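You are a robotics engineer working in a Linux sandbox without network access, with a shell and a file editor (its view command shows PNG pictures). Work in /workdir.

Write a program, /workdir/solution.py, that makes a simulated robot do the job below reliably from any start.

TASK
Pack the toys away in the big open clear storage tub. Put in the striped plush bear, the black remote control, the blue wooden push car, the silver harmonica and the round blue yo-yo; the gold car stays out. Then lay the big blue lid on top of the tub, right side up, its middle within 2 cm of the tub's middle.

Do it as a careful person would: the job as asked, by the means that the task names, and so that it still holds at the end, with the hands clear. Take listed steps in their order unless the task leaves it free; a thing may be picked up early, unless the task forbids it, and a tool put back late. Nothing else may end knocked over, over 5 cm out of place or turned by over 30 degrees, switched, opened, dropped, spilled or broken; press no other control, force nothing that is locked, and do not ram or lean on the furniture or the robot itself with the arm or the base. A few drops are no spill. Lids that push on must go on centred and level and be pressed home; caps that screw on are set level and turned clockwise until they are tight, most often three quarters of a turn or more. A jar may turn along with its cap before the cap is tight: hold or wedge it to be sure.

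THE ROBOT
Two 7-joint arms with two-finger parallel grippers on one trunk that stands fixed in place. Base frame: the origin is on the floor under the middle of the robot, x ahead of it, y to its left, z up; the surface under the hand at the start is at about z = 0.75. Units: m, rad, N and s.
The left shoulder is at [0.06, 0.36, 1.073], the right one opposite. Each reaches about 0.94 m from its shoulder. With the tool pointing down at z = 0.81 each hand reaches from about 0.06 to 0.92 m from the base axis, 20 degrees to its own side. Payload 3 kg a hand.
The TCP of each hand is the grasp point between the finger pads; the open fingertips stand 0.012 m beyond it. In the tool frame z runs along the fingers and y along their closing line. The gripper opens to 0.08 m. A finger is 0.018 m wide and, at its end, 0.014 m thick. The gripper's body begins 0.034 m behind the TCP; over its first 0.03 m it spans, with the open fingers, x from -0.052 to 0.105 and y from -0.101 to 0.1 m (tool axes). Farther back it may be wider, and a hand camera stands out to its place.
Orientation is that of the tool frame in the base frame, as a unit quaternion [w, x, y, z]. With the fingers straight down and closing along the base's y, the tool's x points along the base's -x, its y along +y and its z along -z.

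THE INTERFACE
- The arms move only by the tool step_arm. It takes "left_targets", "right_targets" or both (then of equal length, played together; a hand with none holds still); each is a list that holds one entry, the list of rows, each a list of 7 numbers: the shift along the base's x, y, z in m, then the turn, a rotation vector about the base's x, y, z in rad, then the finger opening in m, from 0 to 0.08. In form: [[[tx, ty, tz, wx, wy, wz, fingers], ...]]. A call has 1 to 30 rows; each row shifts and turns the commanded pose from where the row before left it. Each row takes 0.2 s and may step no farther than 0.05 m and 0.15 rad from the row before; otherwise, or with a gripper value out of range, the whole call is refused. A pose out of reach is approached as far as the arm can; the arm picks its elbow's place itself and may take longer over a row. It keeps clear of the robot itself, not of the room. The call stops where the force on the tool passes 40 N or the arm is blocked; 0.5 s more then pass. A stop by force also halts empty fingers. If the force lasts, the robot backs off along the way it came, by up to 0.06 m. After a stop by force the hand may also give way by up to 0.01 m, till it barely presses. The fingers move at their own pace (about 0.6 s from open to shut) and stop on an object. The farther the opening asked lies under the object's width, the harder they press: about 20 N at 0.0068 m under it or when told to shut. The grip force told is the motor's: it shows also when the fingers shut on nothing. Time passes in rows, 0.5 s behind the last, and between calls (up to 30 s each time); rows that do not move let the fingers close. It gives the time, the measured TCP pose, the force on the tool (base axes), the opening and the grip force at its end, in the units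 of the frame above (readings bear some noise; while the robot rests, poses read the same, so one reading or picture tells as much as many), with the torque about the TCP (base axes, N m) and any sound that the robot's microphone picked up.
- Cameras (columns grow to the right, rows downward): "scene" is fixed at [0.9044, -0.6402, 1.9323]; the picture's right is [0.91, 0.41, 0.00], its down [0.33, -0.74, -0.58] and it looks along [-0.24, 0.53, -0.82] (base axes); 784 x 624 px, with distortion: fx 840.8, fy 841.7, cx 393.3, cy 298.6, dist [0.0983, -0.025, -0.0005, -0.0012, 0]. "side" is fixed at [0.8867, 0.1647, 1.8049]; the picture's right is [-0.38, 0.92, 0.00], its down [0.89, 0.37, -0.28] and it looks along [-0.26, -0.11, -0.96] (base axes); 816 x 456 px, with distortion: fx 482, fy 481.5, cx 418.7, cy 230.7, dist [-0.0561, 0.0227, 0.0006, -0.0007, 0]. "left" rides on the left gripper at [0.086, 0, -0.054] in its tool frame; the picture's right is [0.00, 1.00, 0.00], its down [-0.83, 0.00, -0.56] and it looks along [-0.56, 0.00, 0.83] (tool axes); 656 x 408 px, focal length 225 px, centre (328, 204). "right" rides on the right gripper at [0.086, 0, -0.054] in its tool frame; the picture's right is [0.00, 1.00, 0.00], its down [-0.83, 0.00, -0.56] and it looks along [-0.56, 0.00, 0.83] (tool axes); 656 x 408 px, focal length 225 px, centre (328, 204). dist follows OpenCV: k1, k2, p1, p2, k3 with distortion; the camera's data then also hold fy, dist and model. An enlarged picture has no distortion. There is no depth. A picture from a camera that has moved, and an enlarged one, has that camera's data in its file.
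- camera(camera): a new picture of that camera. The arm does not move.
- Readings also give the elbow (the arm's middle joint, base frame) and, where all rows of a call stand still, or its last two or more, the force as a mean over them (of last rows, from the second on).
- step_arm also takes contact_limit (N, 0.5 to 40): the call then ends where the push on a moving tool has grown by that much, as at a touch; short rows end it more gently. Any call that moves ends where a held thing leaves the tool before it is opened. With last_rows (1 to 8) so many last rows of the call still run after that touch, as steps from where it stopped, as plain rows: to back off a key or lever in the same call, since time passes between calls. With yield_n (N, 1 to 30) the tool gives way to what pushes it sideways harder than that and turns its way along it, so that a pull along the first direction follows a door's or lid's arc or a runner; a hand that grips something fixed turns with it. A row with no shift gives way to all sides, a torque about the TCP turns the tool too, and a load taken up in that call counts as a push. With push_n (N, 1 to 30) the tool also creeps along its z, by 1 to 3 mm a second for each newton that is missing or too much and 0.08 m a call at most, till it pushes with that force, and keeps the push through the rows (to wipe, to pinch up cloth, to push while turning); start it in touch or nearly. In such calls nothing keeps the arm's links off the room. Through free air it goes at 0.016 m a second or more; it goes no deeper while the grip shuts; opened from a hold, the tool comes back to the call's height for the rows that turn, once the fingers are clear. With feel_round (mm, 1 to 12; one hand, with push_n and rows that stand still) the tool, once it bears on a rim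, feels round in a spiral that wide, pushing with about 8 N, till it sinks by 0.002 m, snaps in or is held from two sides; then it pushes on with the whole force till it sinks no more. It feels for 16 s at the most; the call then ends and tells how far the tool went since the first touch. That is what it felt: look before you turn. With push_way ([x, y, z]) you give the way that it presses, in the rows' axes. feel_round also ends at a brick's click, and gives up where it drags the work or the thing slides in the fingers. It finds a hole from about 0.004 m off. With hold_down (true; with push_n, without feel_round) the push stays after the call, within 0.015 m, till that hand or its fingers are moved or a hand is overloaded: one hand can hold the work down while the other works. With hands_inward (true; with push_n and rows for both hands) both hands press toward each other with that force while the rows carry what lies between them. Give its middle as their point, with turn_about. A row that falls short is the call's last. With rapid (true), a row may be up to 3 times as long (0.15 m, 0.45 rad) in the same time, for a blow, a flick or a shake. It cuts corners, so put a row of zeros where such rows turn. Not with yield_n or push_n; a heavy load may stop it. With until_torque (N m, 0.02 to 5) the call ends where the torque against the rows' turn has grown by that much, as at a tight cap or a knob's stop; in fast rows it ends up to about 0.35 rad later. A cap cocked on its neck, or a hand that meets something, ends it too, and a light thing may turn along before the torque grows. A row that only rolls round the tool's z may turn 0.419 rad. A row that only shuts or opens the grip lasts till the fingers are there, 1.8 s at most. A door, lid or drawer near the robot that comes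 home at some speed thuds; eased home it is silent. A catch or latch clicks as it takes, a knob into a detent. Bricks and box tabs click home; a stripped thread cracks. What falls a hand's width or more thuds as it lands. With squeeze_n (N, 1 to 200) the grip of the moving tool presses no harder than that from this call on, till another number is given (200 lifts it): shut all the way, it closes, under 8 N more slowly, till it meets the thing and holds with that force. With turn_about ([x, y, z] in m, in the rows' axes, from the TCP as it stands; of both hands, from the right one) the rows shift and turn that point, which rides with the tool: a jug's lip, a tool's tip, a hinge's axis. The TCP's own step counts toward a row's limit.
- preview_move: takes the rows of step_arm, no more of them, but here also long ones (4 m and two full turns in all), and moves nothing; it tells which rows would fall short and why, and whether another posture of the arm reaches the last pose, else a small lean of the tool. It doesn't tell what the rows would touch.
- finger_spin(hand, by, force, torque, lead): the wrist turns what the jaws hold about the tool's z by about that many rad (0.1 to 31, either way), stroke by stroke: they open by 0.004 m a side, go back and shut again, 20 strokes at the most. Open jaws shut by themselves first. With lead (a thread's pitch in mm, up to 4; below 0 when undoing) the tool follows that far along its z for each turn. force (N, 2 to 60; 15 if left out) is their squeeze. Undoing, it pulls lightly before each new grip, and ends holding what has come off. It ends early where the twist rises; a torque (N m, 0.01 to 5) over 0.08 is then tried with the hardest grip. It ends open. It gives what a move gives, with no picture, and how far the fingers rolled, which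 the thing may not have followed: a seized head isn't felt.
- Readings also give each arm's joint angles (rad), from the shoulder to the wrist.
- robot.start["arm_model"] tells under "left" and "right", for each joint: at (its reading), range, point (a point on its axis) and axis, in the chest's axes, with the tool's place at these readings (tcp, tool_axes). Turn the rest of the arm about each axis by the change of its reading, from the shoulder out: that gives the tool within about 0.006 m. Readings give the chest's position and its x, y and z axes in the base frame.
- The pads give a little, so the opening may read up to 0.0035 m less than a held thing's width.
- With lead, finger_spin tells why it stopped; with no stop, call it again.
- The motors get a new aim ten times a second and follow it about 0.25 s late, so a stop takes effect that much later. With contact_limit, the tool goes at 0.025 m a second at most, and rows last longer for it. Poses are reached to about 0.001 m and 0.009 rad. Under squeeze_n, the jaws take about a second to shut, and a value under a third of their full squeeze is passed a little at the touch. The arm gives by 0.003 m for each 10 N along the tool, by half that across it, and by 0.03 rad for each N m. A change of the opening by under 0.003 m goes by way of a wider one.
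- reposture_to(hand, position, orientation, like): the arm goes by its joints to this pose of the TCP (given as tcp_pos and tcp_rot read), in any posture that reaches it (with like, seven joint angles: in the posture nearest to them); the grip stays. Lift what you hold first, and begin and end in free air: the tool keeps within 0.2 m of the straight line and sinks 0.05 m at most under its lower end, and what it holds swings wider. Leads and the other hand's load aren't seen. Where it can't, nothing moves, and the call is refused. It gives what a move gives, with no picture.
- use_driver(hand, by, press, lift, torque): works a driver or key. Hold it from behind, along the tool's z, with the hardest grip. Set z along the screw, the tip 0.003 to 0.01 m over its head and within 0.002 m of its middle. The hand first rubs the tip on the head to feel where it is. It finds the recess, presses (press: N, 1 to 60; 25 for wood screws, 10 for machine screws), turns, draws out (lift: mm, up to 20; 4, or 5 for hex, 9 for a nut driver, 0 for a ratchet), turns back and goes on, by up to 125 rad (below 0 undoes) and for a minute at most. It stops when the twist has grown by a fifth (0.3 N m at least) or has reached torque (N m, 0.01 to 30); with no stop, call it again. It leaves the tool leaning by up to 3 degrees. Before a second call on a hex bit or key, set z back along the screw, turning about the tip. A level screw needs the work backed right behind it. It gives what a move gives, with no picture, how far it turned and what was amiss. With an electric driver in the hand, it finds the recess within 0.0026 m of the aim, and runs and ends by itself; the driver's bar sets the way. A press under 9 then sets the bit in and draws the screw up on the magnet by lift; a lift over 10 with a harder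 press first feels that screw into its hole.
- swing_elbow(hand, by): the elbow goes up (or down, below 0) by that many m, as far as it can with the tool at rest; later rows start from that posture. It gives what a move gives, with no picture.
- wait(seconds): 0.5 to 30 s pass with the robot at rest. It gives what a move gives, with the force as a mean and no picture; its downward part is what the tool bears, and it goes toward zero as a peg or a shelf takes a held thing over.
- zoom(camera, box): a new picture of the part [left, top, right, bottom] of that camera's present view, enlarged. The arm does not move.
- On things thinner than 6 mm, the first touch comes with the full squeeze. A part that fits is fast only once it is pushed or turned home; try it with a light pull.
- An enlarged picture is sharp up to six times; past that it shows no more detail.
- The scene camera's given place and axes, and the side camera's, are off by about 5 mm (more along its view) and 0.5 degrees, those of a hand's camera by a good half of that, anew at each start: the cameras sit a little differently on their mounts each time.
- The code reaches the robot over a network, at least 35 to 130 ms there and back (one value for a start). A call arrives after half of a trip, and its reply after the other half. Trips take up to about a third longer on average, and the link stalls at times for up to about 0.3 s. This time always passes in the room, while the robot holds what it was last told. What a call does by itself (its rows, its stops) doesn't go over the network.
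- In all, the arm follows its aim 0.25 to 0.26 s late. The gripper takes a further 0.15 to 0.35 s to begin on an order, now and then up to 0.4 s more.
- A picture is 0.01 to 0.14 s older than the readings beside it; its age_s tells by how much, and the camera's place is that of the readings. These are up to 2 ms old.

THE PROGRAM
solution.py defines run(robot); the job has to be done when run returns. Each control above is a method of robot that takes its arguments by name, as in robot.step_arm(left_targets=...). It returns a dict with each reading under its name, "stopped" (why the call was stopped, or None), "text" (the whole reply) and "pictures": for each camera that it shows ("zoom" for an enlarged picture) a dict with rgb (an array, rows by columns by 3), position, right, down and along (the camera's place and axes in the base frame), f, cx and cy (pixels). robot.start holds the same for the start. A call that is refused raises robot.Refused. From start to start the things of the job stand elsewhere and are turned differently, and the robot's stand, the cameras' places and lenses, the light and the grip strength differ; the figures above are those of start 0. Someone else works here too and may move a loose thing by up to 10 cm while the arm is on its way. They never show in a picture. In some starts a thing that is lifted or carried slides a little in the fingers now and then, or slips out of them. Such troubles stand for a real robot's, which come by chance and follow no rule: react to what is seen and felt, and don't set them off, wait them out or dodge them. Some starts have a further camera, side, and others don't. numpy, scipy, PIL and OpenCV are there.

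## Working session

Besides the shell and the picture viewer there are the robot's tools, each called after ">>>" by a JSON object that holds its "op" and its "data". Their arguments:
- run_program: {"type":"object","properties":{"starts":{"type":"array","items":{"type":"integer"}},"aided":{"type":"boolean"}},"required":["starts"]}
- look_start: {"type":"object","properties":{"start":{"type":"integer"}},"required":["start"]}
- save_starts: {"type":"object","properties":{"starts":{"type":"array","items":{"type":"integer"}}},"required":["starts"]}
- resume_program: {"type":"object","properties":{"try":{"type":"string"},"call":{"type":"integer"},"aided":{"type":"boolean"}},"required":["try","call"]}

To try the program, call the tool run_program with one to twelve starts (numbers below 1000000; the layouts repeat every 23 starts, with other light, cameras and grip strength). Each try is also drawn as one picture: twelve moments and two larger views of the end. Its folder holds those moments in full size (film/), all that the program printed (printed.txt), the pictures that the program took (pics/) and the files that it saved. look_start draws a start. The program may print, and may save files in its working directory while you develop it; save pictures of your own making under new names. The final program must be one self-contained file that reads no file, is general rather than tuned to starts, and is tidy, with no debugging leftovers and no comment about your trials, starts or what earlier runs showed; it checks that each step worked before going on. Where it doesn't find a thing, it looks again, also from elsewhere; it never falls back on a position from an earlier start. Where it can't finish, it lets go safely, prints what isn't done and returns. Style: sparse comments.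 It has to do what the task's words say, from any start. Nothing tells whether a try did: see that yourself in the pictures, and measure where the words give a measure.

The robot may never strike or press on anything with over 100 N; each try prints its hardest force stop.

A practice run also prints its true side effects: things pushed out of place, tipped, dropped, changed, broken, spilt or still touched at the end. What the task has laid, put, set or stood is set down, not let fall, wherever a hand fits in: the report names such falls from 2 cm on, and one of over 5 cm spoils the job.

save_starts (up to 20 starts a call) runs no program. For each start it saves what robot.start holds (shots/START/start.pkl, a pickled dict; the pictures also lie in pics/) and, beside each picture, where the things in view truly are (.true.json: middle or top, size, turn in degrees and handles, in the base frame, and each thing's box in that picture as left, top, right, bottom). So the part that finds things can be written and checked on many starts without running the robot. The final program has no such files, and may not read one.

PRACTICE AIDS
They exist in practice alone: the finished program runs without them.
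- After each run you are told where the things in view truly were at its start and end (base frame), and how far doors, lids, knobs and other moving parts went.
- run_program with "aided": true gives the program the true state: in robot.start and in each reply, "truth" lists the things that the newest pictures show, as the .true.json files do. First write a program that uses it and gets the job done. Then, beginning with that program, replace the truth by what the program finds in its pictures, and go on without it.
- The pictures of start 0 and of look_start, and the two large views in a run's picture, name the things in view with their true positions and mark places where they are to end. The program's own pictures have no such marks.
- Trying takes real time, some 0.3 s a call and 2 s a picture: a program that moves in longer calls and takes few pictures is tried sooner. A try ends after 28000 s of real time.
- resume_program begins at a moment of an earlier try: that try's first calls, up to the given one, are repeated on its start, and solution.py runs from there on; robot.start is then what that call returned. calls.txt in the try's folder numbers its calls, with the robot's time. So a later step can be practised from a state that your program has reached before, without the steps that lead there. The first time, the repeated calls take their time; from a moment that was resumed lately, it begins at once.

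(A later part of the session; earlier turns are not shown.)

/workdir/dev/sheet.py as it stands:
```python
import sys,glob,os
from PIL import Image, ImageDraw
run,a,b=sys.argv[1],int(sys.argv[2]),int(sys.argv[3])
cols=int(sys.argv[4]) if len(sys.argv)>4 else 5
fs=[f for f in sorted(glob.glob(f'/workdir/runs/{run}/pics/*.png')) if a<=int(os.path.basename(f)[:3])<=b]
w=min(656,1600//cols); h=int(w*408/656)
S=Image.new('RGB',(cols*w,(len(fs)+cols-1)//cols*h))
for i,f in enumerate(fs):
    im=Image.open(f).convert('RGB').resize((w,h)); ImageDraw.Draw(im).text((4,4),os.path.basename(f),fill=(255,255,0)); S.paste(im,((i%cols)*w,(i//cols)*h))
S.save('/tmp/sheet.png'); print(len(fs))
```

>>> {"op": "run_program", "data": {"starts": [416,417,418,419,420,421,422,423,424,425,426,427]}}

```text
start 416: the program ran to its end; ended at 504 s after 217 calls; force stops 0; side effects: none; picture: runs/084_start416/film.png
truly, at the start (base frame, m): striped plush bear middle [0.601, -0.147, 0.78]; clear storage tub middle [0.49, 0.112, 0.804], turned -90.0 degrees; blue wooden push car middle [0.583, 0.287, 0.785], turned 173.0 degrees; black remote control middle [0.696, -0.261, 0.765], turned 154.0 degrees; yo-yo middle [0.67, 0.163, 0.768], turned -131.0 degrees; harmonica middle [0.679, 0.059, 0.76], turned -82.0 degrees; blue tub lid middle [0.37, -0.208, 0.757], turned -90.0 degrees; front push car wheels middle [0.545, 0.292, 0.766], turned to 0.0 degrees (shut 0.0, open 360.0); rear push car wheels middle [0.621, 0.282, 0.766], turned to 0.0 degrees (shut 0.0, open 360.0); orange forward key middle [0.732, -0.261, 0.767], slid to -0.0 (shut 0.0, open 0.002); battery middle [0.56, 0.435, 0.761], turned 3.0 degrees; battery middle [0.56, 0.47, 0.761], turned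 0.0 degrees; white battery tray middle [0.56, 0.47, 0.757], turned -90.0 degrees
truly, at the end (base frame, m): striped plush bear middle [0.499, 0.046, 0.786]; clear storage tub middle [0.489, 0.113, 0.804], turned -90.0 degrees; blue wooden push car middle [0.478, 0.17, 0.789], turned 0.0 degrees; black remote control middle [0.453, 0.117, 0.769], turned 0.0 degrees; yo-yo middle [0.559, 0.117, 0.772], turned 45.0 degrees; harmonica middle [0.455, 0.114, 0.795], turned 179.0 degrees; blue tub lid middle [0.49, 0.114, 0.857], turned -90.0 degrees; sponge middle [0.55, 0.645, 0.766]; plastic cup middle [0.675, 0.67, 0.8], turned -90.0 degrees; battery middle [0.56, 0.505, 0.761], turned -3.0 degrees; battery middle [0.56, 0.47, 0.761], turned 0.0 degrees; white battery tray middle [0.56, 0.47, 0.757], turned -90.0 degrees; battery middle [0.56, 0.435, 0.761], turned 3.0 degrees; surface spray bottle trigger middle [0.844, 0.67, 0.93], turned to -0.0 degrees (shut 0.0, open 20.0); rear axle middle [0.663, -0.45, 0.765], turned to -0.0 degrees (shut 0.0, open 360.0); small steel screwdriver middle [0.69, -0.553, 0.754], turned -149.0 degrees
truly, parts that move: front push car wheels turns from 0 (shut) to 360 (open) degrees: 0 at the start, 0 to 47.7 on the way, 47.7 at the end; rear push car wheels turns from 0 (shut) to 360 (open) degrees: 0 at the start, 0 to 27.5 on the way, 27.5 at the end; orange forward key slides from 0 (shut) to 2 (open) mm: -0 at the start, -0 to -0 on the way, -0 at the end; rear axle turns from 0 (shut) to 360 (open) degrees: -0 at the start, -0 to -0 on the way, -0 at the end; left car door turns from 0 (shut) to 60 (open) degrees: 0 at the start, 0 to 0 on the way, 0 at the end; black reverse key slides from 0 (shut) to 2 (open) mm: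 -0 at the start, -0 to -0 on the way, -0 at the end; clear pencil case lid turns from 0 (shut) to 110 (open) degrees: 134.7 at the start, 134.7 to 134.7 on the way, 134.7 at the end; left front wheel turns from 0 (shut) to 360 (open) degrees: 0 at the start, 0 to 0 on the way, 0 at the end

start 417: the program ran to its end; ended at 506 s after 206 calls; force stops 0; side effects: none; picture: runs/084_start417/film.png
truly, at the start (base frame, m): striped plush bear middle [0.715, -0.239, 0.78]; clear storage tub middle [0.567, 0.218, 0.804], turned -142.0 degrees; blue wooden push car middle [0.864, 0.319, 0.785], turned -51.0 degrees; black remote control middle [0.725, -0.071, 0.765], turned 92.0 degrees; yo-yo middle [0.88, 0.033, 0.768], turned 162.0 degrees; harmonica middle [0.837, -0.095, 0.76], turned -87.0 degrees; blue tub lid middle [0.42, -0.184, 0.757], turned -90.0 degrees; battery middle [0.61, 0.435, 0.761], turned 3.0 degrees; battery middle [0.61, 0.47, 0.761], turned 0.0 degrees; white battery tray middle [0.61, 0.47, 0.757], turned -90.0 degrees; battery middle [0.61, 0.505, 0.761], turned -3.0 degrees
truly, at the end (base frame, m): striped plush bear middle [0.613, 0.167, 0.785]; clear storage tub middle [0.567, 0.218, 0.804], turned -142.0 degrees; blue wooden push car middle [0.541, 0.269, 0.789], turned 32.0 degrees; black remote control middle [0.592, 0.243, 0.769], turned -144.0 degrees; yo-yo middle [0.53, 0.169, 0.772], turned -164.0 degrees; harmonica middle [0.596, 0.244, 0.795], turned -142.0 degrees; blue tub lid middle [0.567, 0.218, 0.857], turned -52.0 degrees; sponge middle [0.6, 0.645, 0.766]; battery middle [0.61, 0.505, 0.761], turned -3.0 degrees; battery middle [0.61, 0.47, 0.761], turned 0.0 degrees; plastic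 cup middle [0.725, 0.67, 0.8], turned -90.0 degrees; white battery tray middle [0.61, 0.47, 0.757], turned -90.0 degrees; battery middle [0.61, 0.435, 0.761], turned 3.0 degrees; rear axle middle [0.713, -0.425, 0.765], turned to -0.0 degrees (shut 0.0, open 360.0); small steel screwdriver middle [0.741, -0.529, 0.754], turned -149.0 degrees; surface spray bottle trigger middle [0.894, 0.67, 0.93], turned to -0.0 degrees (shut 0.0, open 20.0)
truly, parts that move: orange forward key slides from 0 (shut) to 2 (open) mm: -0 at the start, -0 to -0 on the way, -0 at the end; rear axle turns from 0 (shut) to 360 (open) degrees: -0 at the start, -0 to -0 on the way, -0 at the end; black reverse key slides from 0 (shut) to 2 (open) mm: -0 at the start, -0 to -0 on the way, -0 at the end; left car door turns from 0 (shut) to 60 (open) degrees: 0 at the start, 0 to 0 on the way, 0 at the end; right car door turns from 0 (shut) to 60 (open) degrees: 0 at the start, 0 to 0 on the way, 0 at the end; rear push car wheels turns from 0 (shut) to 360 (open) degrees: 0 at the start, 0 to 10.9 on the way, 10.8 at the end; front push car wheels turns from 0 (shut) to 360 (open) degrees: 0 at the start, -19.9 to 1.6 on the way, -9 at the end; left front wheel turns from 0 (shut) to 360 (open) degrees: 0 at the start, 0 to 0 on the way, 0 at the end

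start 418: the program ran to its end; ended at 534 s after 228 calls; force stops 0; side effects: none; picture: runs/084_start418/film.png
truly, at the start (base frame, m): striped plush bear middle [0.641, -0.208, 0.78]; clear storage tub middle [0.473, 0.134, 0.804], turned 76.0 degrees; blue wooden push car middle [0.737, 0.199, 0.785], turned 168.0 degrees; black remote control middle [0.858, -0.032, 0.765], turned -159.0 degrees; yo-yo middle [0.713, 0.036, 0.768], turned 165.0 degrees; harmonica middle [0.854, 0.082, 0.76], turned 149.0 degrees; blue tub lid middle [0.404, -0.19, 0.757], turned -90.0 degrees; battery middle [0.56, 0.385, 0.761], turned 3.0 degrees; battery middle [0.56, 0.42, 0.761], turned 0.0 degrees; front push car wheels middle [0.7, 0.207, 0.766], turned to 0.0 degrees (shut 0.0, open 360.0); white battery tray middle [0.56, 0.42, 0.757], turned -90.0 degrees; battery middle [0.56, 0.455, 0.761], turned -3.0 degrees; kitchen scale tare button middle [0.729, 0.42, 0.769], slid to -0.0 (shut 0.0, open 0.002); rear push car wheels middle [0.774, 0.191, 0.766], turned to 0.0 degrees (shut 0.0, open 360.0); left car door middle [0.754, -0.398, 0.779], turned to 0.0 degrees (shut 0.0, open 60.0); rear axle middle [0.697, -0.432, 0.765], turned to -0.0 degrees (shut 0.0, open 360.0)
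truly, at the end (base frame, m): striped plush bear middle [0.453, 0.069, 0.785]; clear storage tub middle [0.473, 0.134, 0.804], turned 76.0 degrees; blue wooden push car middle [0.474, 0.186, 0.789], turned 164.0 degrees; black remote control middle [0.451, 0.146, 0.769], turned -15.0 degrees; yo-yo middle [0.539, 0.111, 0.772], turned -52.0 degrees; harmonica middle [0.428, 0.151, 0.795], turned -14.0 degrees; blue tub lid middle [0.473, 0.134, 0.857], turned -105.0 degrees; sponge middle [0.55, 0.595, 0.766]; plastic cup middle [0.675, 0.62, 0.8], turned -90.0 degrees; battery middle [0.56, 0.455, 0.761], turned -3.0 degrees; surface spray bottle trigger middle [0.844, 0.62, 0.93], turned to -0.0 degrees (shut 0.0, open 20.0); battery middle [0.56, 0.42, 0.761], turned 0.0 degrees; white battery tray middle [0.56, 0.42, 0.757], turned -90.0 degrees; battery middle [0.56, 0.385, 0.761], turned 3.0 degrees; rear axle middle [0.697, -0.432, 0.765], turned to -0.0 degrees (shut 0.0, open 360.0); small steel screwdriver middle [0.724, -0.535, 0.754], turned -149.0 degrees
truly, parts that move: front push car wheels turns from 0 (shut) to 360 (open) degrees: 0 at the start, -9.4 to 0 on the way, -9.4 at the end; kitchen scale tare button slides from 0 (shut) to 2 (open) mm: -0 at the start, -0 to -0 on the way, -0 at the end; rear push car wheels turns from 0 (shut) to 360 (open) degrees: 0 at the start, -3.7 to 0 on the way, -3.7 at the end; left car door turns from 0 (shut) to 60 (open) degrees: 0 at the start, 0 to 0 on the way, 0 at the end; rear axle turns from 0 (shut) to 360 (open) degrees: -0 at the start, -0 to -0 on the way, -0 at the end; clear pencil case lid turns from 0 (shut) to 110 (open) degrees: 134.7 at the start, 134.7 to 134.7 on the way, 134.7 at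 the end; left front wheel turns from 0 (shut) to 360 (open) degrees: 0 at the start, 0 to 0 on the way, 0 at the end; black reverse key slides from 0 (shut) to 2 (open) mm: -0 at the start, -0 to -0 on the way, -0 at the end

start 419: the program ran to its end; ended at 347 s after 150 calls; force stops 0; side effects: none; picture: runs/084_start419/film.png
truly, at the start (base frame, m): striped plush bear middle [0.647, -0.083, 0.78]; clear storage tub middle [0.513, 0.163, 0.804], turned -4.0 degrees; blue wooden push car middle [0.777, 0.265, 0.785], turned -119.0 degrees; black remote control middle [0.643, -0.251, 0.765], turned -85.0 degrees; yo-yo middle [0.774, 0.149, 0.768], turned 30.0 degrees; harmonica middle [0.83, 0.037, 0.76], turned -58.0 degrees; blue tub lid middle [0.414, -0.19, 0.757], turned -90.0 degrees; orange forward key middle [0.625, -0.22, 0.767], slid to -0.0 (shut 0.0, open 0.002); left car door middle [0.765, -0.398, 0.779], turned to 0.0 degrees (shut 0.0, open 60.0); battery middle [0.56, 0.385, 0.761], turned 3.0 degrees; battery middle [0.56, 0.42, 0.761], turned 0.0 degrees; rear axle middle [0.708, -0.432, 0.765], turned to -0.0 degrees (shut 0.0, open 360.0); gold toy car middle [0.76, -0.431, 0.781], turned -89.0 degrees; white battery tray middle [0.56, 0.42, 0.757], turned -90.0 degrees; battery middle [0.56, 0.455, 0.761], turned -3.0 degrees; kitchen scale tare button middle [0.729, 0.42, 0.769], slid to -0.0 (shut 0.0, open 0.002)
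truly, at the end (base frame, m): striped plush bear middle [0.516, 0.226, 0.784]; clear storage tub middle [0.51, 0.158, 0.804], turned -3.0 degrees; blue wooden push car middle [0.501, 0.099, 0.789], turned 175.0 degrees; black remote control middle [0.479, 0.156, 0.769], turned -2.0 degrees; yo-yo middle [0.582, 0.153, 0.772], turned 9.0 degrees; harmonica middle [0.48, 0.158, 0.795], turned 177.0 degrees; blue tub lid middle [0.511, 0.159, 0.857], turned -93.0 degrees; sponge middle [0.55, 0.595, 0.766]; plastic cup middle [0.675, 0.62, 0.8], turned -90.0 degrees; battery middle [0.56, 0.455, 0.761], turned -3.0 degrees; surface spray bottle trigger middle [0.844, 0.62, 0.93], turned to -0.0 degrees (shut 0.0, open 20.0); battery middle [0.56, 0.42, 0.761], turned 0.0 degrees; white battery tray middle [0.56, 0.42, 0.757], turned -90.0 degrees; battery middle [0.56, 0.385, 0.761], turned 3.0 degrees; rear axle middle [0.708, -0.432, 0.765], turned to -0.0 degrees (shut 0.0, open 360.0); small steel screwdriver middle [0.735, -0.535, 0.754], turned -149.0 degrees
truly, parts that move: orange forward key slides from 0 (shut) to 2 (open) mm: -0 at the start, -0 to -0 on the way, -0 at the end; left car door turns from 0 (shut) to 60 (open) degrees: 0 at the start, 0 to 0 on the way, 0 at the end; rear axle turns from 0 (shut) to 360 (open) degrees: -0 at the start, -0 to -0 on the way, -0 at the end; kitchen scale tare button slides from 0 (shut) to 2 (open) mm: -0 at the start, -0 to -0 on the way, -0 at the end; front push car wheels turns from 0 (shut) to 360 (open) degrees: 0 at the start, -12.1 to 0 on the way, -9.7 at the end; black reverse key slides from 0 (shut) to 2 (open) mm: -0 at the start, -0 to -0 on the way, -0 at the end; rear push car wheels turns from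 0 (shut) to 360 (open) degrees: 0 at the start, -10.2 to 0 on the way, -7.7 at the end; clear pencil case lid turns from 0 (shut) to 110 (open) degrees: 134.7 at the start, 134.7 to 134.7 on the way, 134.7 at the end

start 420: the program ran to its end; ended at 438 s after 191 calls; force stops 0; side effects: none; picture: runs/084_start420/film.png
truly, at the start (base frame, m): striped plush bear middle [0.601, -0.128, 0.78]; clear storage tub middle [0.47, 0.224, 0.804], turned -83.0 degrees; blue wooden push car middle [0.718, 0.311, 0.785], turned 81.0 degrees; black remote control middle [0.74, -0.226, 0.765], turned 79.0 degrees; yo-yo middle [0.867, 0.026, 0.768], turned -90.0 degrees; harmonica middle [0.713, 0.006, 0.76], turned 92.0 degrees; blue tub lid middle [0.337, -0.14, 0.757], turned -90.0 degrees; battery middle [0.56, 0.435, 0.761], turned 3.0 degrees; battery middle [0.56, 0.47, 0.761], turned 0.0 degrees; white battery tray middle [0.56, 0.47, 0.757], turned -90.0 degrees; rear push car wheels middle [0.712, 0.273, 0.766], turned to 0.0 degrees (shut 0.0, open 360.0); front push car wheels middle [0.724, 0.349, 0.766], turned to 0.0 degrees (shut 0.0, open 360.0); battery middle [0.56, 0.505, 0.761], turned -3.0 degrees; kitchen scale tare button middle [0.729, 0.47, 0.769], slid to -0.0 (shut 0.0, open 0.002)
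truly, at the end (base frame, m): striped plush bear middle [0.402, 0.211, 0.785]; clear storage tub middle [0.47, 0.224, 0.804], turned -83.0 degrees; blue wooden push car middle [0.527, 0.223, 0.789], turned -83.0 degrees; black remote control middle [0.477, 0.199, 0.769], turned 97.0 degrees; yo-yo middle [0.45, 0.283, 0.772], turned 178.0 degrees; harmonica middle [0.478, 0.184, 0.795], turned 97.0 degrees; blue tub lid middle [0.47, 0.224, 0.857], turned -83.0 degrees; sponge middle [0.55, 0.645, 0.766]; plastic cup middle [0.675, 0.67, 0.8], turned -90.0 degrees; battery middle [0.56, 0.505, 0.761], turned -3.0 degrees; battery middle [0.56, 0.47, 0.761], turned 0.0 degrees; white battery tray middle [0.56, 0.47, 0.757], turned -90.0 degrees; battery middle [0.56, 0.435, 0.761], turned 3.0 degrees; surface spray bottle trigger middle [0.844, 0.67, 0.93], turned to -0.0 degrees (shut 0.0, open 20.0); small steel screwdriver middle [0.657, -0.485, 0.754], turned -149.0 degrees; right car door middle [0.688, -0.414, 0.779], turned to 0.0 degrees (shut 0.0, open 60.0)
truly, parts that move: rear push car wheels turns from 0 (shut) to 360 (open) degrees: 0 at the start, -9.1 to 0 on the way, -9 at the end; front push car wheels turns from 0 (shut) to 360 (open) degrees: 0 at the start, -8 to 0 on the way, -7.9 at the end; kitchen scale tare button slides from 0 (shut) to 2 (open) mm: -0 at the start, -0 to -0 on the way, -0 at the end; rear axle turns from 0 (shut) to 360 (open) degrees: -0 at the start, -0 to -0 on the way, -0 at the end; left car door turns from 0 (shut) to 60 (open) degrees: 0 at the start, 0 to 0 on the way, 0 at the end; right car door turns from 0 (shut) to 60 (open) degrees: 0 at the start, 0 to 0 on the way, 0 at the end; left front wheel turns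 from 0 (shut) to 360 (open) degrees: 0 at the start, 0 to 0 on the way, 0 at the end; orange forward key slides from 0 (shut) to 2 (open) mm: -0 at the start, -0 to -0 on the way, -0 at the end

start 421: the program ran to its end; ended at 404 s after 175 calls; force stops 0; side effects: none; picture: runs/084_start421/film.png
truly, at the start (base frame, m): striped plush bear middle [0.641, -0.214, 0.78]; clear storage tub middle [0.57, 0.151, 0.804], turned 86.0 degrees; blue wooden push car middle [0.742, 0.348, 0.785], turned -33.0 degrees; black remote control middle [0.771, -0.181, 0.765], turned -108.0 degrees; yo-yo middle [0.884, 0.127, 0.768], turned 110.0 degrees; harmonica middle [0.884, 0.028, 0.76], turned 141.0 degrees; blue tub lid middle [0.401, -0.14, 0.757], turned -90.0 degrees; orange forward key middle [0.766, -0.145, 0.767], slid to -0.0 (shut 0.0, open 0.002); left car door middle [0.751, -0.347, 0.779], turned to 0.0 degrees (shut 0.0, open 60.0); rear axle middle [0.694, -0.382, 0.765], turned to -0.0 degrees (shut 0.0, open 360.0); gold toy car middle [0.746, -0.381, 0.781], turned -89.0 degrees; left front wheel middle [0.798, -0.344, 0.765], turned to 0.0 degrees (shut 0.0, open 360.0); rear push car wheels middle [0.71, 0.369, 0.766], turned to 0.0 degrees (shut 0.0, open 360.0); clear pencil case middle [0.867, -0.136, 0.76], turned -90.0 degrees; front push car wheels middle [0.774, 0.327, 0.766], turned to 0.0 degrees (shut 0.0, open 360.0); battery middle [0.56, 0.435, 0.761], turned 3.0 degrees
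truly, at the end (base frame, m): striped plush bear middle [0.564, 0.083, 0.785]; clear storage tub middle [0.57, 0.151, 0.804], turned 86.0 degrees; blue wooden push car middle [0.585, 0.199, 0.789], turned 0.0 degrees; black remote control middle [0.606, 0.15, 0.769], turned 174.0 degrees; yo-yo middle [0.519, 0.143, 0.772], turned -68.0 degrees; harmonica middle [0.616, 0.148, 0.795], turned 176.0 degrees; blue tub lid middle [0.57, 0.151, 0.857], turned -93.0 degrees; sponge middle [0.55, 0.645, 0.766]; plastic cup middle [0.675, 0.67, 0.8], turned -90.0 degrees; battery middle [0.56, 0.505, 0.761], turned -3.0 degrees; battery middle [0.56, 0.47, 0.761], turned 0.0 degrees; white battery tray middle [0.56, 0.47, 0.757], turned -90.0 degrees; battery middle [0.56, 0.435, 0.761], turned 3.0 degrees; surface spray bottle trigger middle [0.844, 0.67, 0.93], turned to -0.0 degrees (shut 0.0, open 20.0); kitchen scale tare button middle [0.729, 0.47, 0.769], slid to -0.0 (shut 0.0, open 0.002); small steel screwdriver middle [0.721, -0.485, 0.754], turned -149.0 degrees
truly, parts that move: orange forward key slides from 0 (shut) to 2 (open) mm: -0 at the start, -0 to -0 on the way, -0 at the end; left car door turns from 0 (shut) to 60 (open) degrees: 0 at the start, 0 to 0 on the way, 0 at the end; rear axle turns from 0 (shut) to 360 (open) degrees: -0 at the start, -0 to -0 on the way, -0 at the end; left front wheel turns from 0 (shut) to 360 (open) degrees: 0 at the start, 0 to 0 on the way, 0 at the end; rear push car wheels turns from 0 (shut) to 360 (open) degrees: 0 at the start, 0 to 1.5 on the way, 0.2 at the end; front push car wheels turns from 0 (shut) to 360 (open) degrees: 0 at the start, -16.2 to 1.2 on the way, -16.2 at the end; black reverse key slides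 from 0 (shut) to 2 (open) mm: -0 at the start, -0 to -0 on the way, -0 at the end; right car door turns from 0 (shut) to 60 (open) degrees: 0 at the start, 0 to 0 on the way, 0 at the end

start 422: the program ran to its end; ended at 394 s after 167 calls; force stops 0; side effects: none; picture: runs/084_start422/film.png
truly, at the start (base frame, m): striped plush bear middle [0.591, -0.215, 0.78]; clear storage tub middle [0.49, 0.226, 0.804], turned -90.0 degrees; blue wooden push car middle [0.847, 0.36, 0.785], turned -32.0 degrees; black remote control middle [0.758, -0.196, 0.765], turned 4.0 degrees; yo-yo middle [0.862, 0.082, 0.768], turned 140.0 degrees; harmonica middle [0.678, 0.052, 0.76], turned 108.0 degrees; blue tub lid middle [0.37, -0.094, 0.757], turned -90.0 degrees; left car door middle [0.72, -0.302, 0.779], turned to 0.0 degrees (shut 0.0, open 60.0); gold toy car middle [0.715, -0.335, 0.781], turned -89.0 degrees; left front wheel middle [0.767, -0.298, 0.765], turned to 0.0 degrees (shut 0.0, open 360.0); rear axle middle [0.663, -0.336, 0.765], turned to -0.0 degrees (shut 0.0, open 360.0); right car door middle [0.721, -0.369, 0.779], turned to 0.0 degrees (shut 0.0, open 60.0); clear pencil case middle [0.867, -0.136, 0.76], turned -90.0 degrees; clear pencil case lid middle [0.931, -0.136, 0.791], turned to 134.7 degrees (shut 0.0, open 110.0); battery middle [0.56, 0.435, 0.761], turned 3.0 degrees; rear push car wheels middle [0.815, 0.38, 0.766], turned to 0.0 degrees (shut 0.0, open 360.0)
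truly, at the end (base frame, m): striped plush bear middle [0.497, 0.169, 0.784]; clear storage tub middle [0.491, 0.233, 0.804], turned -91.0 degrees; blue wooden push car middle [0.502, 0.289, 0.789], turned -10.0 degrees; black remote control middle [0.525, 0.233, 0.769], turned -180.0 degrees; yo-yo middle [0.424, 0.236, 0.772], turned -24.0 degrees; harmonica middle [0.526, 0.234, 0.795], turned 0.0 degrees; blue tub lid middle [0.49, 0.234, 0.857], turned -91.0 degrees; sponge middle [0.55, 0.645, 0.766]; plastic cup middle [0.675, 0.67, 0.8], turned -90.0 degrees; battery middle [0.56, 0.505, 0.761], turned -3.0 degrees; battery middle [0.56, 0.47, 0.761], turned 0.0 degrees; white battery tray middle [0.56, 0.47, 0.757], turned -90.0 degrees; battery middle [0.56, 0.435, 0.761], turned 3.0 degrees; surface spray bottle trigger middle [0.844, 0.67, 0.93], turned to -0.0 degrees (shut 0.0, open 20.0); kitchen scale tare button middle [0.729, 0.47, 0.769], slid to -0.0 (shut 0.0, open 0.002); small steel screwdriver middle [0.691, -0.44, 0.754], turned -149.0 degrees
truly, parts that move: left car door turns from 0 (shut) to 60 (open) degrees: 0 at the start, 0 to 0 on the way, 0 at the end; left front wheel turns from 0 (shut) to 360 (open) degrees: 0 at the start, 0 to 0 on the way, 0 at the end; rear axle turns from 0 (shut) to 360 (open) degrees: -0 at the start, -0 to -0 on the way, -0 at the end; right car door turns from 0 (shut) to 60 (open) degrees: 0 at the start, 0 to 0 on the way, 0 at the end; clear pencil case lid turns from 0 (shut) to 110 (open) degrees: 134.7 at the start, 134.7 to 134.7 on the way, 134.7 at the end; rear push car wheels turns from 0 (shut) to 360 (open) degrees: 0 at the start, -15.3 to 4.4 on the way, 4.2 at the end; orange forward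 key slides from 0 (shut) to 2 (open) mm: -0 at the start, -0 to -0 on the way, -0 at the end; black reverse key slides from 0 (shut) to 2 (open) mm: -0 at the start, -0 to -0 on the way, -0 at the end

start 423: the program ran to its end; ended at 397 s after 164 calls; force stops 0; side effects: none; picture: runs/084_start423/film.png
truly, at the start (base frame, m): striped plush bear middle [0.675, -0.039, 0.78]; clear storage tub middle [0.453, 0.13, 0.804], turned -90.0 degrees; blue wooden push car middle [0.676, 0.138, 0.785], turned 19.0 degrees; black remote control middle [0.651, -0.289, 0.765], turned -177.0 degrees; yo-yo middle [0.791, 0.268, 0.768], turned -146.0 degrees; harmonica middle [0.835, 0.084, 0.76], turned -133.0 degrees; blue tub lid middle [0.333, -0.19, 0.757], turned -90.0 degrees; black reverse key middle [0.652, -0.275, 0.766], slid to -0.0 (shut 0.0, open 0.002); orange forward key middle [0.683, -0.272, 0.767], slid to -0.0 (shut 0.0, open 0.002); left car door middle [0.684, -0.397, 0.779], turned to 0.0 degrees (shut 0.0, open 60.0); gold toy car middle [0.679, -0.431, 0.781], turned -89.0 degrees; left front wheel middle [0.731, -0.394, 0.765], turned to 0.0 degrees (shut 0.0, open 360.0); rear axle middle [0.627, -0.432, 0.765], turned to -0.0 degrees (shut 0.0, open 360.0); right car door middle [0.685, -0.464, 0.779], turned to 0.0 degrees (shut 0.0, open 60.0); clear pencil case middle [0.867, -0.185, 0.76], turned -90.0 degrees; clear pencil case lid middle [0.931, -0.185, 0.791], turned to 134.7 degrees (shut 0.0, open 110.0)
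truly, at the end (base frame, m): striped plush bear middle [0.385, 0.133, 0.785]; clear storage tub middle [0.453, 0.131, 0.804], turned -90.0 degrees; blue wooden push car middle [0.505, 0.143, 0.789], turned 89.0 degrees; black remote control middle [0.457, 0.157, 0.769], turned -90.0 degrees; yo-yo middle [0.455, 0.061, 0.772], turned 118.0 degrees; harmonica middle [0.459, 0.179, 0.795], turned -90.0 degrees; blue tub lid middle [0.453, 0.131, 0.857], turned -90.0 degrees; sponge middle [0.55, 0.595, 0.766]; plastic cup middle [0.675, 0.62, 0.8], turned -90.0 degrees; battery middle [0.56, 0.455, 0.761], turned -3.0 degrees; surface spray bottle trigger middle [0.844, 0.62, 0.93], turned to -0.0 degrees (shut 0.0, open 20.0); small steel screwdriver middle [0.654, -0.535, 0.754], turned -149.0 degrees; battery middle [0.56, 0.42, 0.761], turned 0.0 degrees; right car door middle [0.685, -0.464, 0.779], turned to 0.0 degrees (shut 0.0, open 60.0); rear axle middle [0.627, -0.432, 0.765], turned to -0.0 degrees (shut 0.0, open 360.0); white battery tray middle [0.56, 0.42, 0.757], turned -90.0 degrees
truly, parts that move: black reverse key slides from 0 (shut) to 2 (open) mm: -0 at the start, -0 to -0 on the way, -0 at the end; orange forward key slides from 0 (shut) to 2 (open) mm: -0 at the start, -0 to -0 on the way, -0 at the end; left car door turns from 0 (shut) to 60 (open) degrees: 0 at the start, 0 to 0 on the way, 0 at the end; left front wheel turns from 0 (shut) to 360 (open) degrees: 0 at the start, 0 to 0 on the way, 0 at the end; rear axle turns from 0 (shut) to 360 (open) degrees: -0 at the start, -0 to -0 on the way, -0 at the end; right car door turns from 0 (shut) to 60 (open) degrees: 0 at the start, 0 to 0 on the way, 0 at the end; clear pencil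 case lid turns from 0 (shut) to 110 (open) degrees: 134.7 at the start, 134.7 to 134.7 on the way, 134.7 at the end; rear push car wheels turns from 0 (shut) to 360 (open) degrees: -0 at the start, -10.4 to 0.7 on the way, -5.2 at the end

start 424: the program ran to its end; ended at 433 s after 184 calls; force stops 0; side effects: none; picture: runs/084_start424/film.png
truly, at the start (base frame, m): striped plush bear middle [0.593, -0.158, 0.78]; clear storage tub middle [0.525, 0.224, 0.804], turned 124.0 degrees; blue wooden push car middle [0.932, 0.156, 0.785], turned 108.0 degrees; black remote control middle [0.805, -0.13, 0.765], turned -145.0 degrees; yo-yo middle [0.791, 0.248, 0.768], turned 71.0 degrees; harmonica middle [0.832, 0.085, 0.76], turned 45.0 degrees; blue tub lid middle [0.383, -0.14, 0.757], turned -90.0 degrees; battery middle [0.61, 0.435, 0.761], turned 3.0 degrees; battery middle [0.61, 0.47, 0.761], turned 0.0 degrees; white battery tray middle [0.61, 0.47, 0.757], turned -90.0 degrees
truly, at the end (base frame, m): striped plush bear middle [0.48, 0.184, 0.784]; clear storage tub middle [0.529, 0.226, 0.804], turned 124.0 degrees; blue wooden push car middle [0.567, 0.269, 0.789], turned -46.0 degrees; black remote control middle [0.513, 0.255, 0.769], turned -54.0 degrees; yo-yo middle [0.566, 0.168, 0.772], turned -1.0 degrees; harmonica middle [0.502, 0.259, 0.795], turned 125.0 degrees; blue tub lid middle [0.529, 0.227, 0.857], turned -57.0 degrees; sponge middle [0.6, 0.645, 0.766]; battery middle [0.61, 0.505, 0.761], turned -3.0 degrees; battery middle [0.61, 0.47, 0.761], turned 0.0 degrees; plastic cup middle [0.725, 0.67, 0.8], turned -90.0 degrees; white battery tray middle [0.61, 0.47, 0.757], turned -90.0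 degrees; battery middle [0.61, 0.435, 0.761], turned 3.0 degrees; small steel screwdriver middle [0.703, -0.485, 0.754], turned -149.0 degrees; surface spray bottle trigger middle [0.894, 0.67, 0.93], turned to -0.0 degrees (shut 0.0, open 20.0); right car door middle [0.734, -0.415, 0.779], turned to 0.0 degrees (shut 0.0, open 60.0)
truly, parts that move: rear axle turns from 0 (shut) to 360 (open) degrees: -0 at the start, -0 to -0 on the way, -0 at the end; left car door turns from 0 (shut) to 60 (open) degrees: 0 at the start, 0 to 0 on the way, 0 at the end; left front wheel turns from 0 (shut) to 360 (open) degrees: 0 at the start, 0 to 0 on the way, 0 at the end; right car door turns from 0 (shut) to 60 (open) degrees: 0 at the start, 0 to 0 on the way, 0 at the end; black reverse key slides from 0 (shut) to 2 (open) mm: -0 at the start, -0 to -0 on the way, -0 at the end; orange forward key slides from 0 (shut) to 2 (open) mm: -0 at the start, -0 to -0 on the way, -0 at the end; front push car wheels turns from 0 (shut) to 360 (open) degrees: 0 at the start, -3.3 to 31.2 on the way, 12.3 at the end; kitchen scale tare button slides from 0 (shut) to 2 (open) mm: -0 at the start, -0 to -0 on the way, -0 at the end

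start 425: the program ran to its end; ended at 671 s after 297 calls; force stops 0; side effects: none; picture: runs/084_start425/film.png
truly, at the start (base frame, m): striped plush bear middle [0.609, -0.372, 0.78]; clear storage tub middle [0.486, 0.017, 0.804], turned 16.0 degrees; blue wooden push car middle [0.621, 0.271, 0.785], turned -50.0 degrees; black remote control middle [0.737, -0.196, 0.765], turned 44.0 degrees; yo-yo middle [0.779, 0.081, 0.768], turned 19.0 degrees; harmonica middle [0.859, 0.01, 0.76], turned -6.0 degrees; blue tub lid middle [0.37, -0.275, 0.757], turned -90.0 degrees; rear push car wheels middle [0.596, 0.3, 0.766], turned to -0.0 degrees (shut 0.0, open 360.0); front push car wheels middle [0.646, 0.242, 0.766], turned to -0.0 degrees (shut 0.0, open 360.0); battery middle [0.56, 0.385, 0.761], turned 3.0 degrees; battery middle [0.56, 0.42, 0.761], turned 0.0 degrees; white battery tray middle [0.56, 0.42, 0.757], turned -90.0 degrees; left car door middle [0.72, -0.481, 0.779], turned to 0.0 degrees (shut 0.0, open 60.0); rear axle middle [0.663, -0.516, 0.765], turned to -0.0 degrees (shut 0.0, open 360.0); battery middle [0.56, 0.455, 0.761], turned -3.0 degrees; gold toy car middle [0.715, -0.515, 0.781], turned -89.0 degrees
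truly, at the end (base frame, m): striped plush bear middle [0.476, 0.083, 0.785]; clear storage tub middle [0.487, 0.017, 0.804], turned 16.0 degrees; blue wooden push car middle [0.515, -0.035, 0.789], turned 19.0 degrees; black remote control middle [0.516, 0.022, 0.769], turned -165.0 degrees; yo-yo middle [0.422, 0.016, 0.772], turned 3.0 degrees; harmonica middle [0.522, 0.024, 0.795], turned -163.0 degrees; blue tub lid middle [0.487, 0.017, 0.857], turned -73.0 degrees; sponge middle [0.55, 0.595, 0.766]; plastic cup middle [0.675, 0.62, 0.8], turned -90.0 degrees; battery middle [0.56, 0.455, 0.761], turned -3.0 degrees; rear axle middle [0.663, -0.516, 0.765], turned to -0.0 degrees (shut 0.0, open 360.0); right car door middle [0.721, -0.548, 0.779], turned to 0.0 degrees (shut 0.0, open 60.0); battery middle [0.56, 0.42, 0.761], turned 0.0 degrees; gold toy car middle [0.715, -0.515, 0.781], turned -89.0 degrees; white battery tray middle [0.56, 0.42, 0.757], turned -90.0 degrees; small steel screwdriver middle [0.691, -0.62, 0.754], turned -149.0 degrees
truly, parts that move: rear push car wheels turns from 0 (shut) to 360 (open) degrees: -0 at the start, -0 to 20.1 on the way, 16.8 at the end; front push car wheels turns from 0 (shut) to 360 (open) degrees: -0 at the start, -0 to 18.9 on the way, 16.8 at the end; left car door turns from 0 (shut) to 60 (open) degrees: 0 at the start, 0 to 0 on the way, 0 at the end; rear axle turns from 0 (shut) to 360 (open) degrees: -0 at the start, -0 to -0 on the way, -0 at the end; kitchen scale tare button slides from 0 (shut) to 2 (open) mm: -0 at the start, -0 to -0 on the way, -0 at the end; orange forward key slides from 0 (shut) to 2 (open) mm: -0 at the start, -0 to -0 on the way, -0 at the end; clear pencil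 case lid turns from 0 (shut) to 110 (open) degrees: 134.7 at the start, 134.7 to 134.7 on the way, 134.7 at the end; right car door turns from 0 (shut) to 60 (open) degrees: 0 at the start, 0 to 0 on the way, 0 at the end

start 426: the program ran to its end; ended at 504 s after 215 calls; force stops 0; side effects: none; picture: runs/084_start426/film.png
truly, at the start (base frame, m): striped plush bear middle [0.666, -0.042, 0.78]; clear storage tub middle [0.565, 0.298, 0.804], turned -88.0 degrees; blue wooden push car middle [0.823, 0.409, 0.785], turned 92.0 degrees; black remote control middle [0.823, -0.047, 0.765], turned -55.0 degrees; yo-yo middle [0.803, 0.07, 0.768], turned 51.0 degrees; harmonica middle [0.731, 0.117, 0.76], turned -88.0 degrees; blue tub lid middle [0.42, -0.037, 0.757], turned -90.0 degrees; battery middle [0.61, 0.485, 0.761], turned 3.0 degrees; left car door middle [0.77, -0.245, 0.779], turned to 0.0 degrees (shut 0.0, open 60.0); rear axle middle [0.713, -0.279, 0.765], turned to -0.0 degrees (shut 0.0, open 360.0); gold toy car middle [0.765, -0.278, 0.781], turned -89.0 degrees; battery middle [0.61, 0.52, 0.761], turned 0.0 degrees; right car door middle [0.771, -0.312, 0.779], turned to 0.0 degrees (shut 0.0, open 60.0); white battery tray middle [0.61, 0.52, 0.757], turned -90.0 degrees; orange forward key middle [0.791, -0.029, 0.767], slid to -0.0 (shut 0.0, open 0.002); black reverse key middle [0.81, -0.054, 0.766], slid to -0.0 (shut 0.0, open 0.002)
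truly, at the end (base frame, m): striped plush bear middle [0.497, 0.288, 0.785]; clear storage tub middle [0.565, 0.297, 0.804], turned -88.0 degrees; blue wooden push car middle [0.617, 0.308, 0.789], turned 90.0 degrees; black remote control middle [0.57, 0.329, 0.769], turned -89.0 degrees; yo-yo middle [0.568, 0.226, 0.772], turned -39.0 degrees; harmonica middle [0.565, 0.339, 0.795], turned 92.0 degrees; blue tub lid middle [0.565, 0.297, 0.857], turned -87.0 degrees; battery middle [0.61, 0.555, 0.761], turned -3.0 degrees; sponge middle [0.6, 0.695, 0.766]; battery middle [0.61, 0.52, 0.761], turned 0.0 degrees; white battery tray middle [0.61, 0.52, 0.757], turned -90.0 degrees; battery middle [0.61, 0.485, 0.761], turned 3.0 degrees; plastic cup middle [0.725, 0.72, 0.8], turned -90.0 degrees; front push car wheels middle [0.617, 0.346, 0.77], turned to -3.6 degrees (shut 0.0, open 360.0); kitchen scale tare button middle [0.779, 0.52, 0.769], slid to -0.0 (shut 0.0, open 0.002); surface spray bottle trigger middle [0.894, 0.72, 0.93], turned to -0.0 degrees (shut 0.0, open 20.0)
truly, parts that move: left car door turns from 0 (shut) to 60 (open) degrees: 0 at the start, 0 to 0 on the way, 0 at the end; rear axle turns from 0 (shut) to 360 (open) degrees: -0 at the start, -0 to -0 on the way, -0 at the end; right car door turns from 0 (shut) to 60 (open) degrees: 0 at the start, 0 to 0 on the way, 0 at the end; orange forward key slides from 0 (shut) to 2 (open) mm: -0 at the start, -0 to -0 on the way, -0 at the end; black reverse key slides from 0 (shut) to 2 (open) mm: -0 at the start, -0 to -0 on the way, -0 at the end; left front wheel turns from 0 (shut) to 360 (open) degrees: 0 at the start, 0 to 0 on the way, 0 at the end; rear push car wheels turns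 from 0 (shut) to 360 (open) degrees: 0 at the start, -7.3 to 0 on the way, -6.9 at the end; right front wheel turns from 0 (shut) to 360 (open) degrees: 0 at the start, 0 to 0 on the way, 0 at the end

start 427: the program ran to its end; ended at 920 s after 404 calls; force stops 0; side effects: none; picture: runs/084_start427/film.png
truly, at the start (base frame, m): striped plush bear middle [0.613, -0.158, 0.78]; clear storage tub middle [0.56, 0.133, 0.804], turned -86.0 degrees; blue wooden push car middle [0.88, 0.145, 0.785], turned -73.0 degrees; black remote control middle [0.773, -0.143, 0.765], turned -43.0 degrees; yo-yo middle [0.856, 0.271, 0.768], turned -63.0 degrees; harmonica middle [0.806, 0.011, 0.76], turned 33.0 degrees; blue tub lid middle [0.39, -0.14, 0.757], turned -90.0 degrees; orange forward key middle [0.737, -0.132, 0.767], slid to -0.0 (shut 0.0, open 0.002); left car door middle [0.74, -0.348, 0.779], turned to 0.0 degrees (shut 0.0, open 60.0); rear axle middle [0.683, -0.382, 0.765], turned to -0.0 degrees (shut 0.0, open 360.0); gold toy car middle [0.735, -0.381, 0.781], turned -89.0 degrees; battery middle [0.61, 0.435, 0.761], turned 3.0 degrees
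truly, at the end (base frame, m): striped plush bear middle [0.494, 0.129, 0.786]; clear storage tub middle [0.56, 0.133, 0.804], turned -86.0 degrees; blue wooden push car middle [0.605, 0.132, 0.781], turned 94.0 degrees; black remote control middle [0.559, 0.166, 0.769], turned -87.0 degrees; yo-yo middle [0.562, 0.065, 0.772], turned 0.0 degrees; harmonica middle [0.556, 0.156, 0.795], turned 96.0 degrees; blue tub lid middle [0.561, 0.13, 0.865], turned -83.0 degrees; sponge middle [0.6, 0.645, 0.766]; battery middle [0.61, 0.505, 0.761], turned -3.0 degrees; battery middle [0.61, 0.47, 0.761], turned 0.0 degrees; plastic cup middle [0.725, 0.67, 0.8], turned -90.0 degrees; white battery tray middle [0.61, 0.47, 0.757], turned -90.0 degrees; battery middle [0.61, 0.435, 0.761], turned 3.0 degrees; small steel screwdriver middle [0.71, -0.485, 0.754], turned -149.0 degrees; surface spray bottle trigger middle [0.894, 0.67, 0.93], turned to -0.0 degrees (shut 0.0, open 20.0); rear axle middle [0.683, -0.382, 0.765], turned to -0.0 degrees (shut 0.0, open 360.0)
truly, parts that move: orange forward key slides from 0 (shut) to 2 (open) mm: -0 at the start, -0 to -0 on the way, -0 at the end; left car door turns from 0 (shut) to 60 (open) degrees: 0 at the start, 0 to 0 on the way, 0 at the end; rear axle turns from 0 (shut) to 360 (open) degrees: -0 at the start, -0 to -0 on the way, -0 at the end; right car door turns from 0 (shut) to 60 (open) degrees: 0 at the start, 0 to 0 on the way, 0 at the end; black reverse key slides from 0 (shut) to 2 (open) mm: -0 at the start, -0 to -0 on the way, -0 at the end; left front wheel turns from 0 (shut) to 360 (open) degrees: 0 at the start, 0 to 0 on the way, 0 at the end; rear push car wheels turns from 0 (shut) to 360 (open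) degrees: 0 at the start, -4.8 to 18.3 on the way, 18.3 at the end; front push car wheels turns from 0 (shut) to 360 (open) degrees: 0 at the start, -3.2 to 214.5 on the way, 201.5 at the end
```

```bash
cd /workdir && cat runs/084_start*/printed.txt; grep camera runs/084_start427/calls.txt | awk '{print $1}' > /tmp/a; ls runs/084_start427/pics | grep png | grep -v ^000 | cut -c1-5 > /tmp/b; paste -d: /tmp/a /tmp/b | sed -n '25,$p' | tr '\n' ' '
```

```text
71:092_l 77:099_r 80:103_r 83:106_r 92:117_l 94:119_l 97:123_l 100:126_l 110:138_l 114:142_l 116:144_l 118:146_l 120:149_l 123:152_l 126:155_l 134:164_l 136:166_l 140:171_r 143:174_r 146:178_r 156:189_l 158:191_l 160:194_l 163:197_l 170:204_l 172:207_l 174:209_l 176:211_l 178:213_l 181:217_l 184:220_l 192:229_l 194:231_l 197:234_r 200:237_r 210:248_l 212:250_l 214:252_l 216:255_l 218:257_l 221:260_l 230:270_r 232:272_r 237:277_l 241:281_l 246:287_r 249:290_r 257:298_r 259:300_r 262:304_l 266:308_l 268:310_l 271:313_l 280:323_r 282:325_r 285:328_l 287:330_l 291:334_r 294:338_r 304:348_r 306:350_r 309:353_l 311:355_l 316:361_l 319:364_l 325:370_l 338:384_r 342:388_r 345:391_l 347:393_l 351:397_l 354:401_l 365:412_r 369:416_r 374:422_l 376:424_l 381:429_r 384:432_r 388:436_l 390:438_l 392:440_l 396:445_l 401:450_l 403:452_l 
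```

View /workdir/runs/084_start427/film.png

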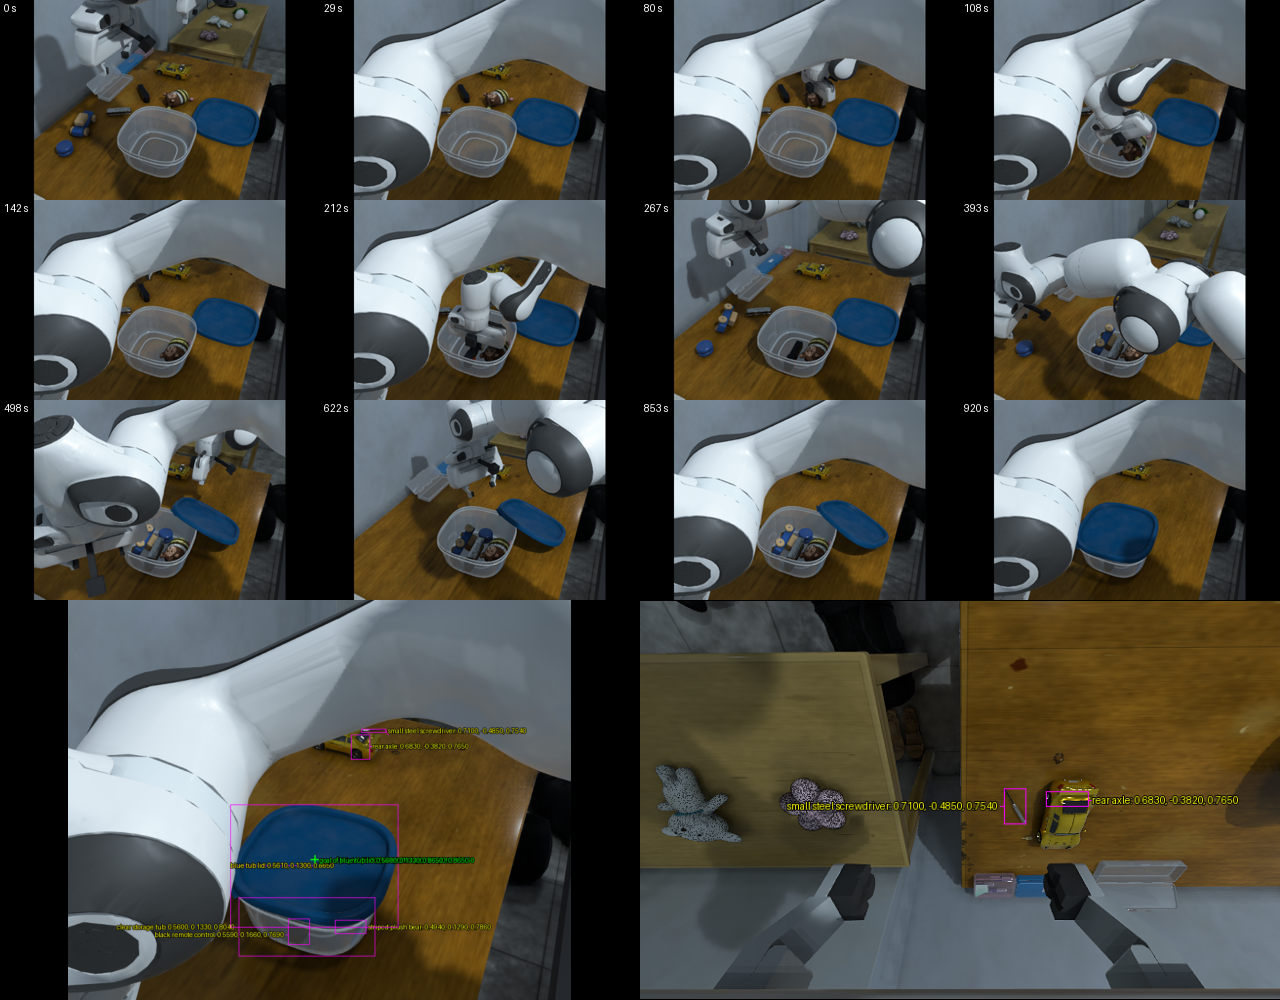

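```bash
cd /workdir && python3 dev/sheet.py 084_start427 270 452 7
```

```text
43
```

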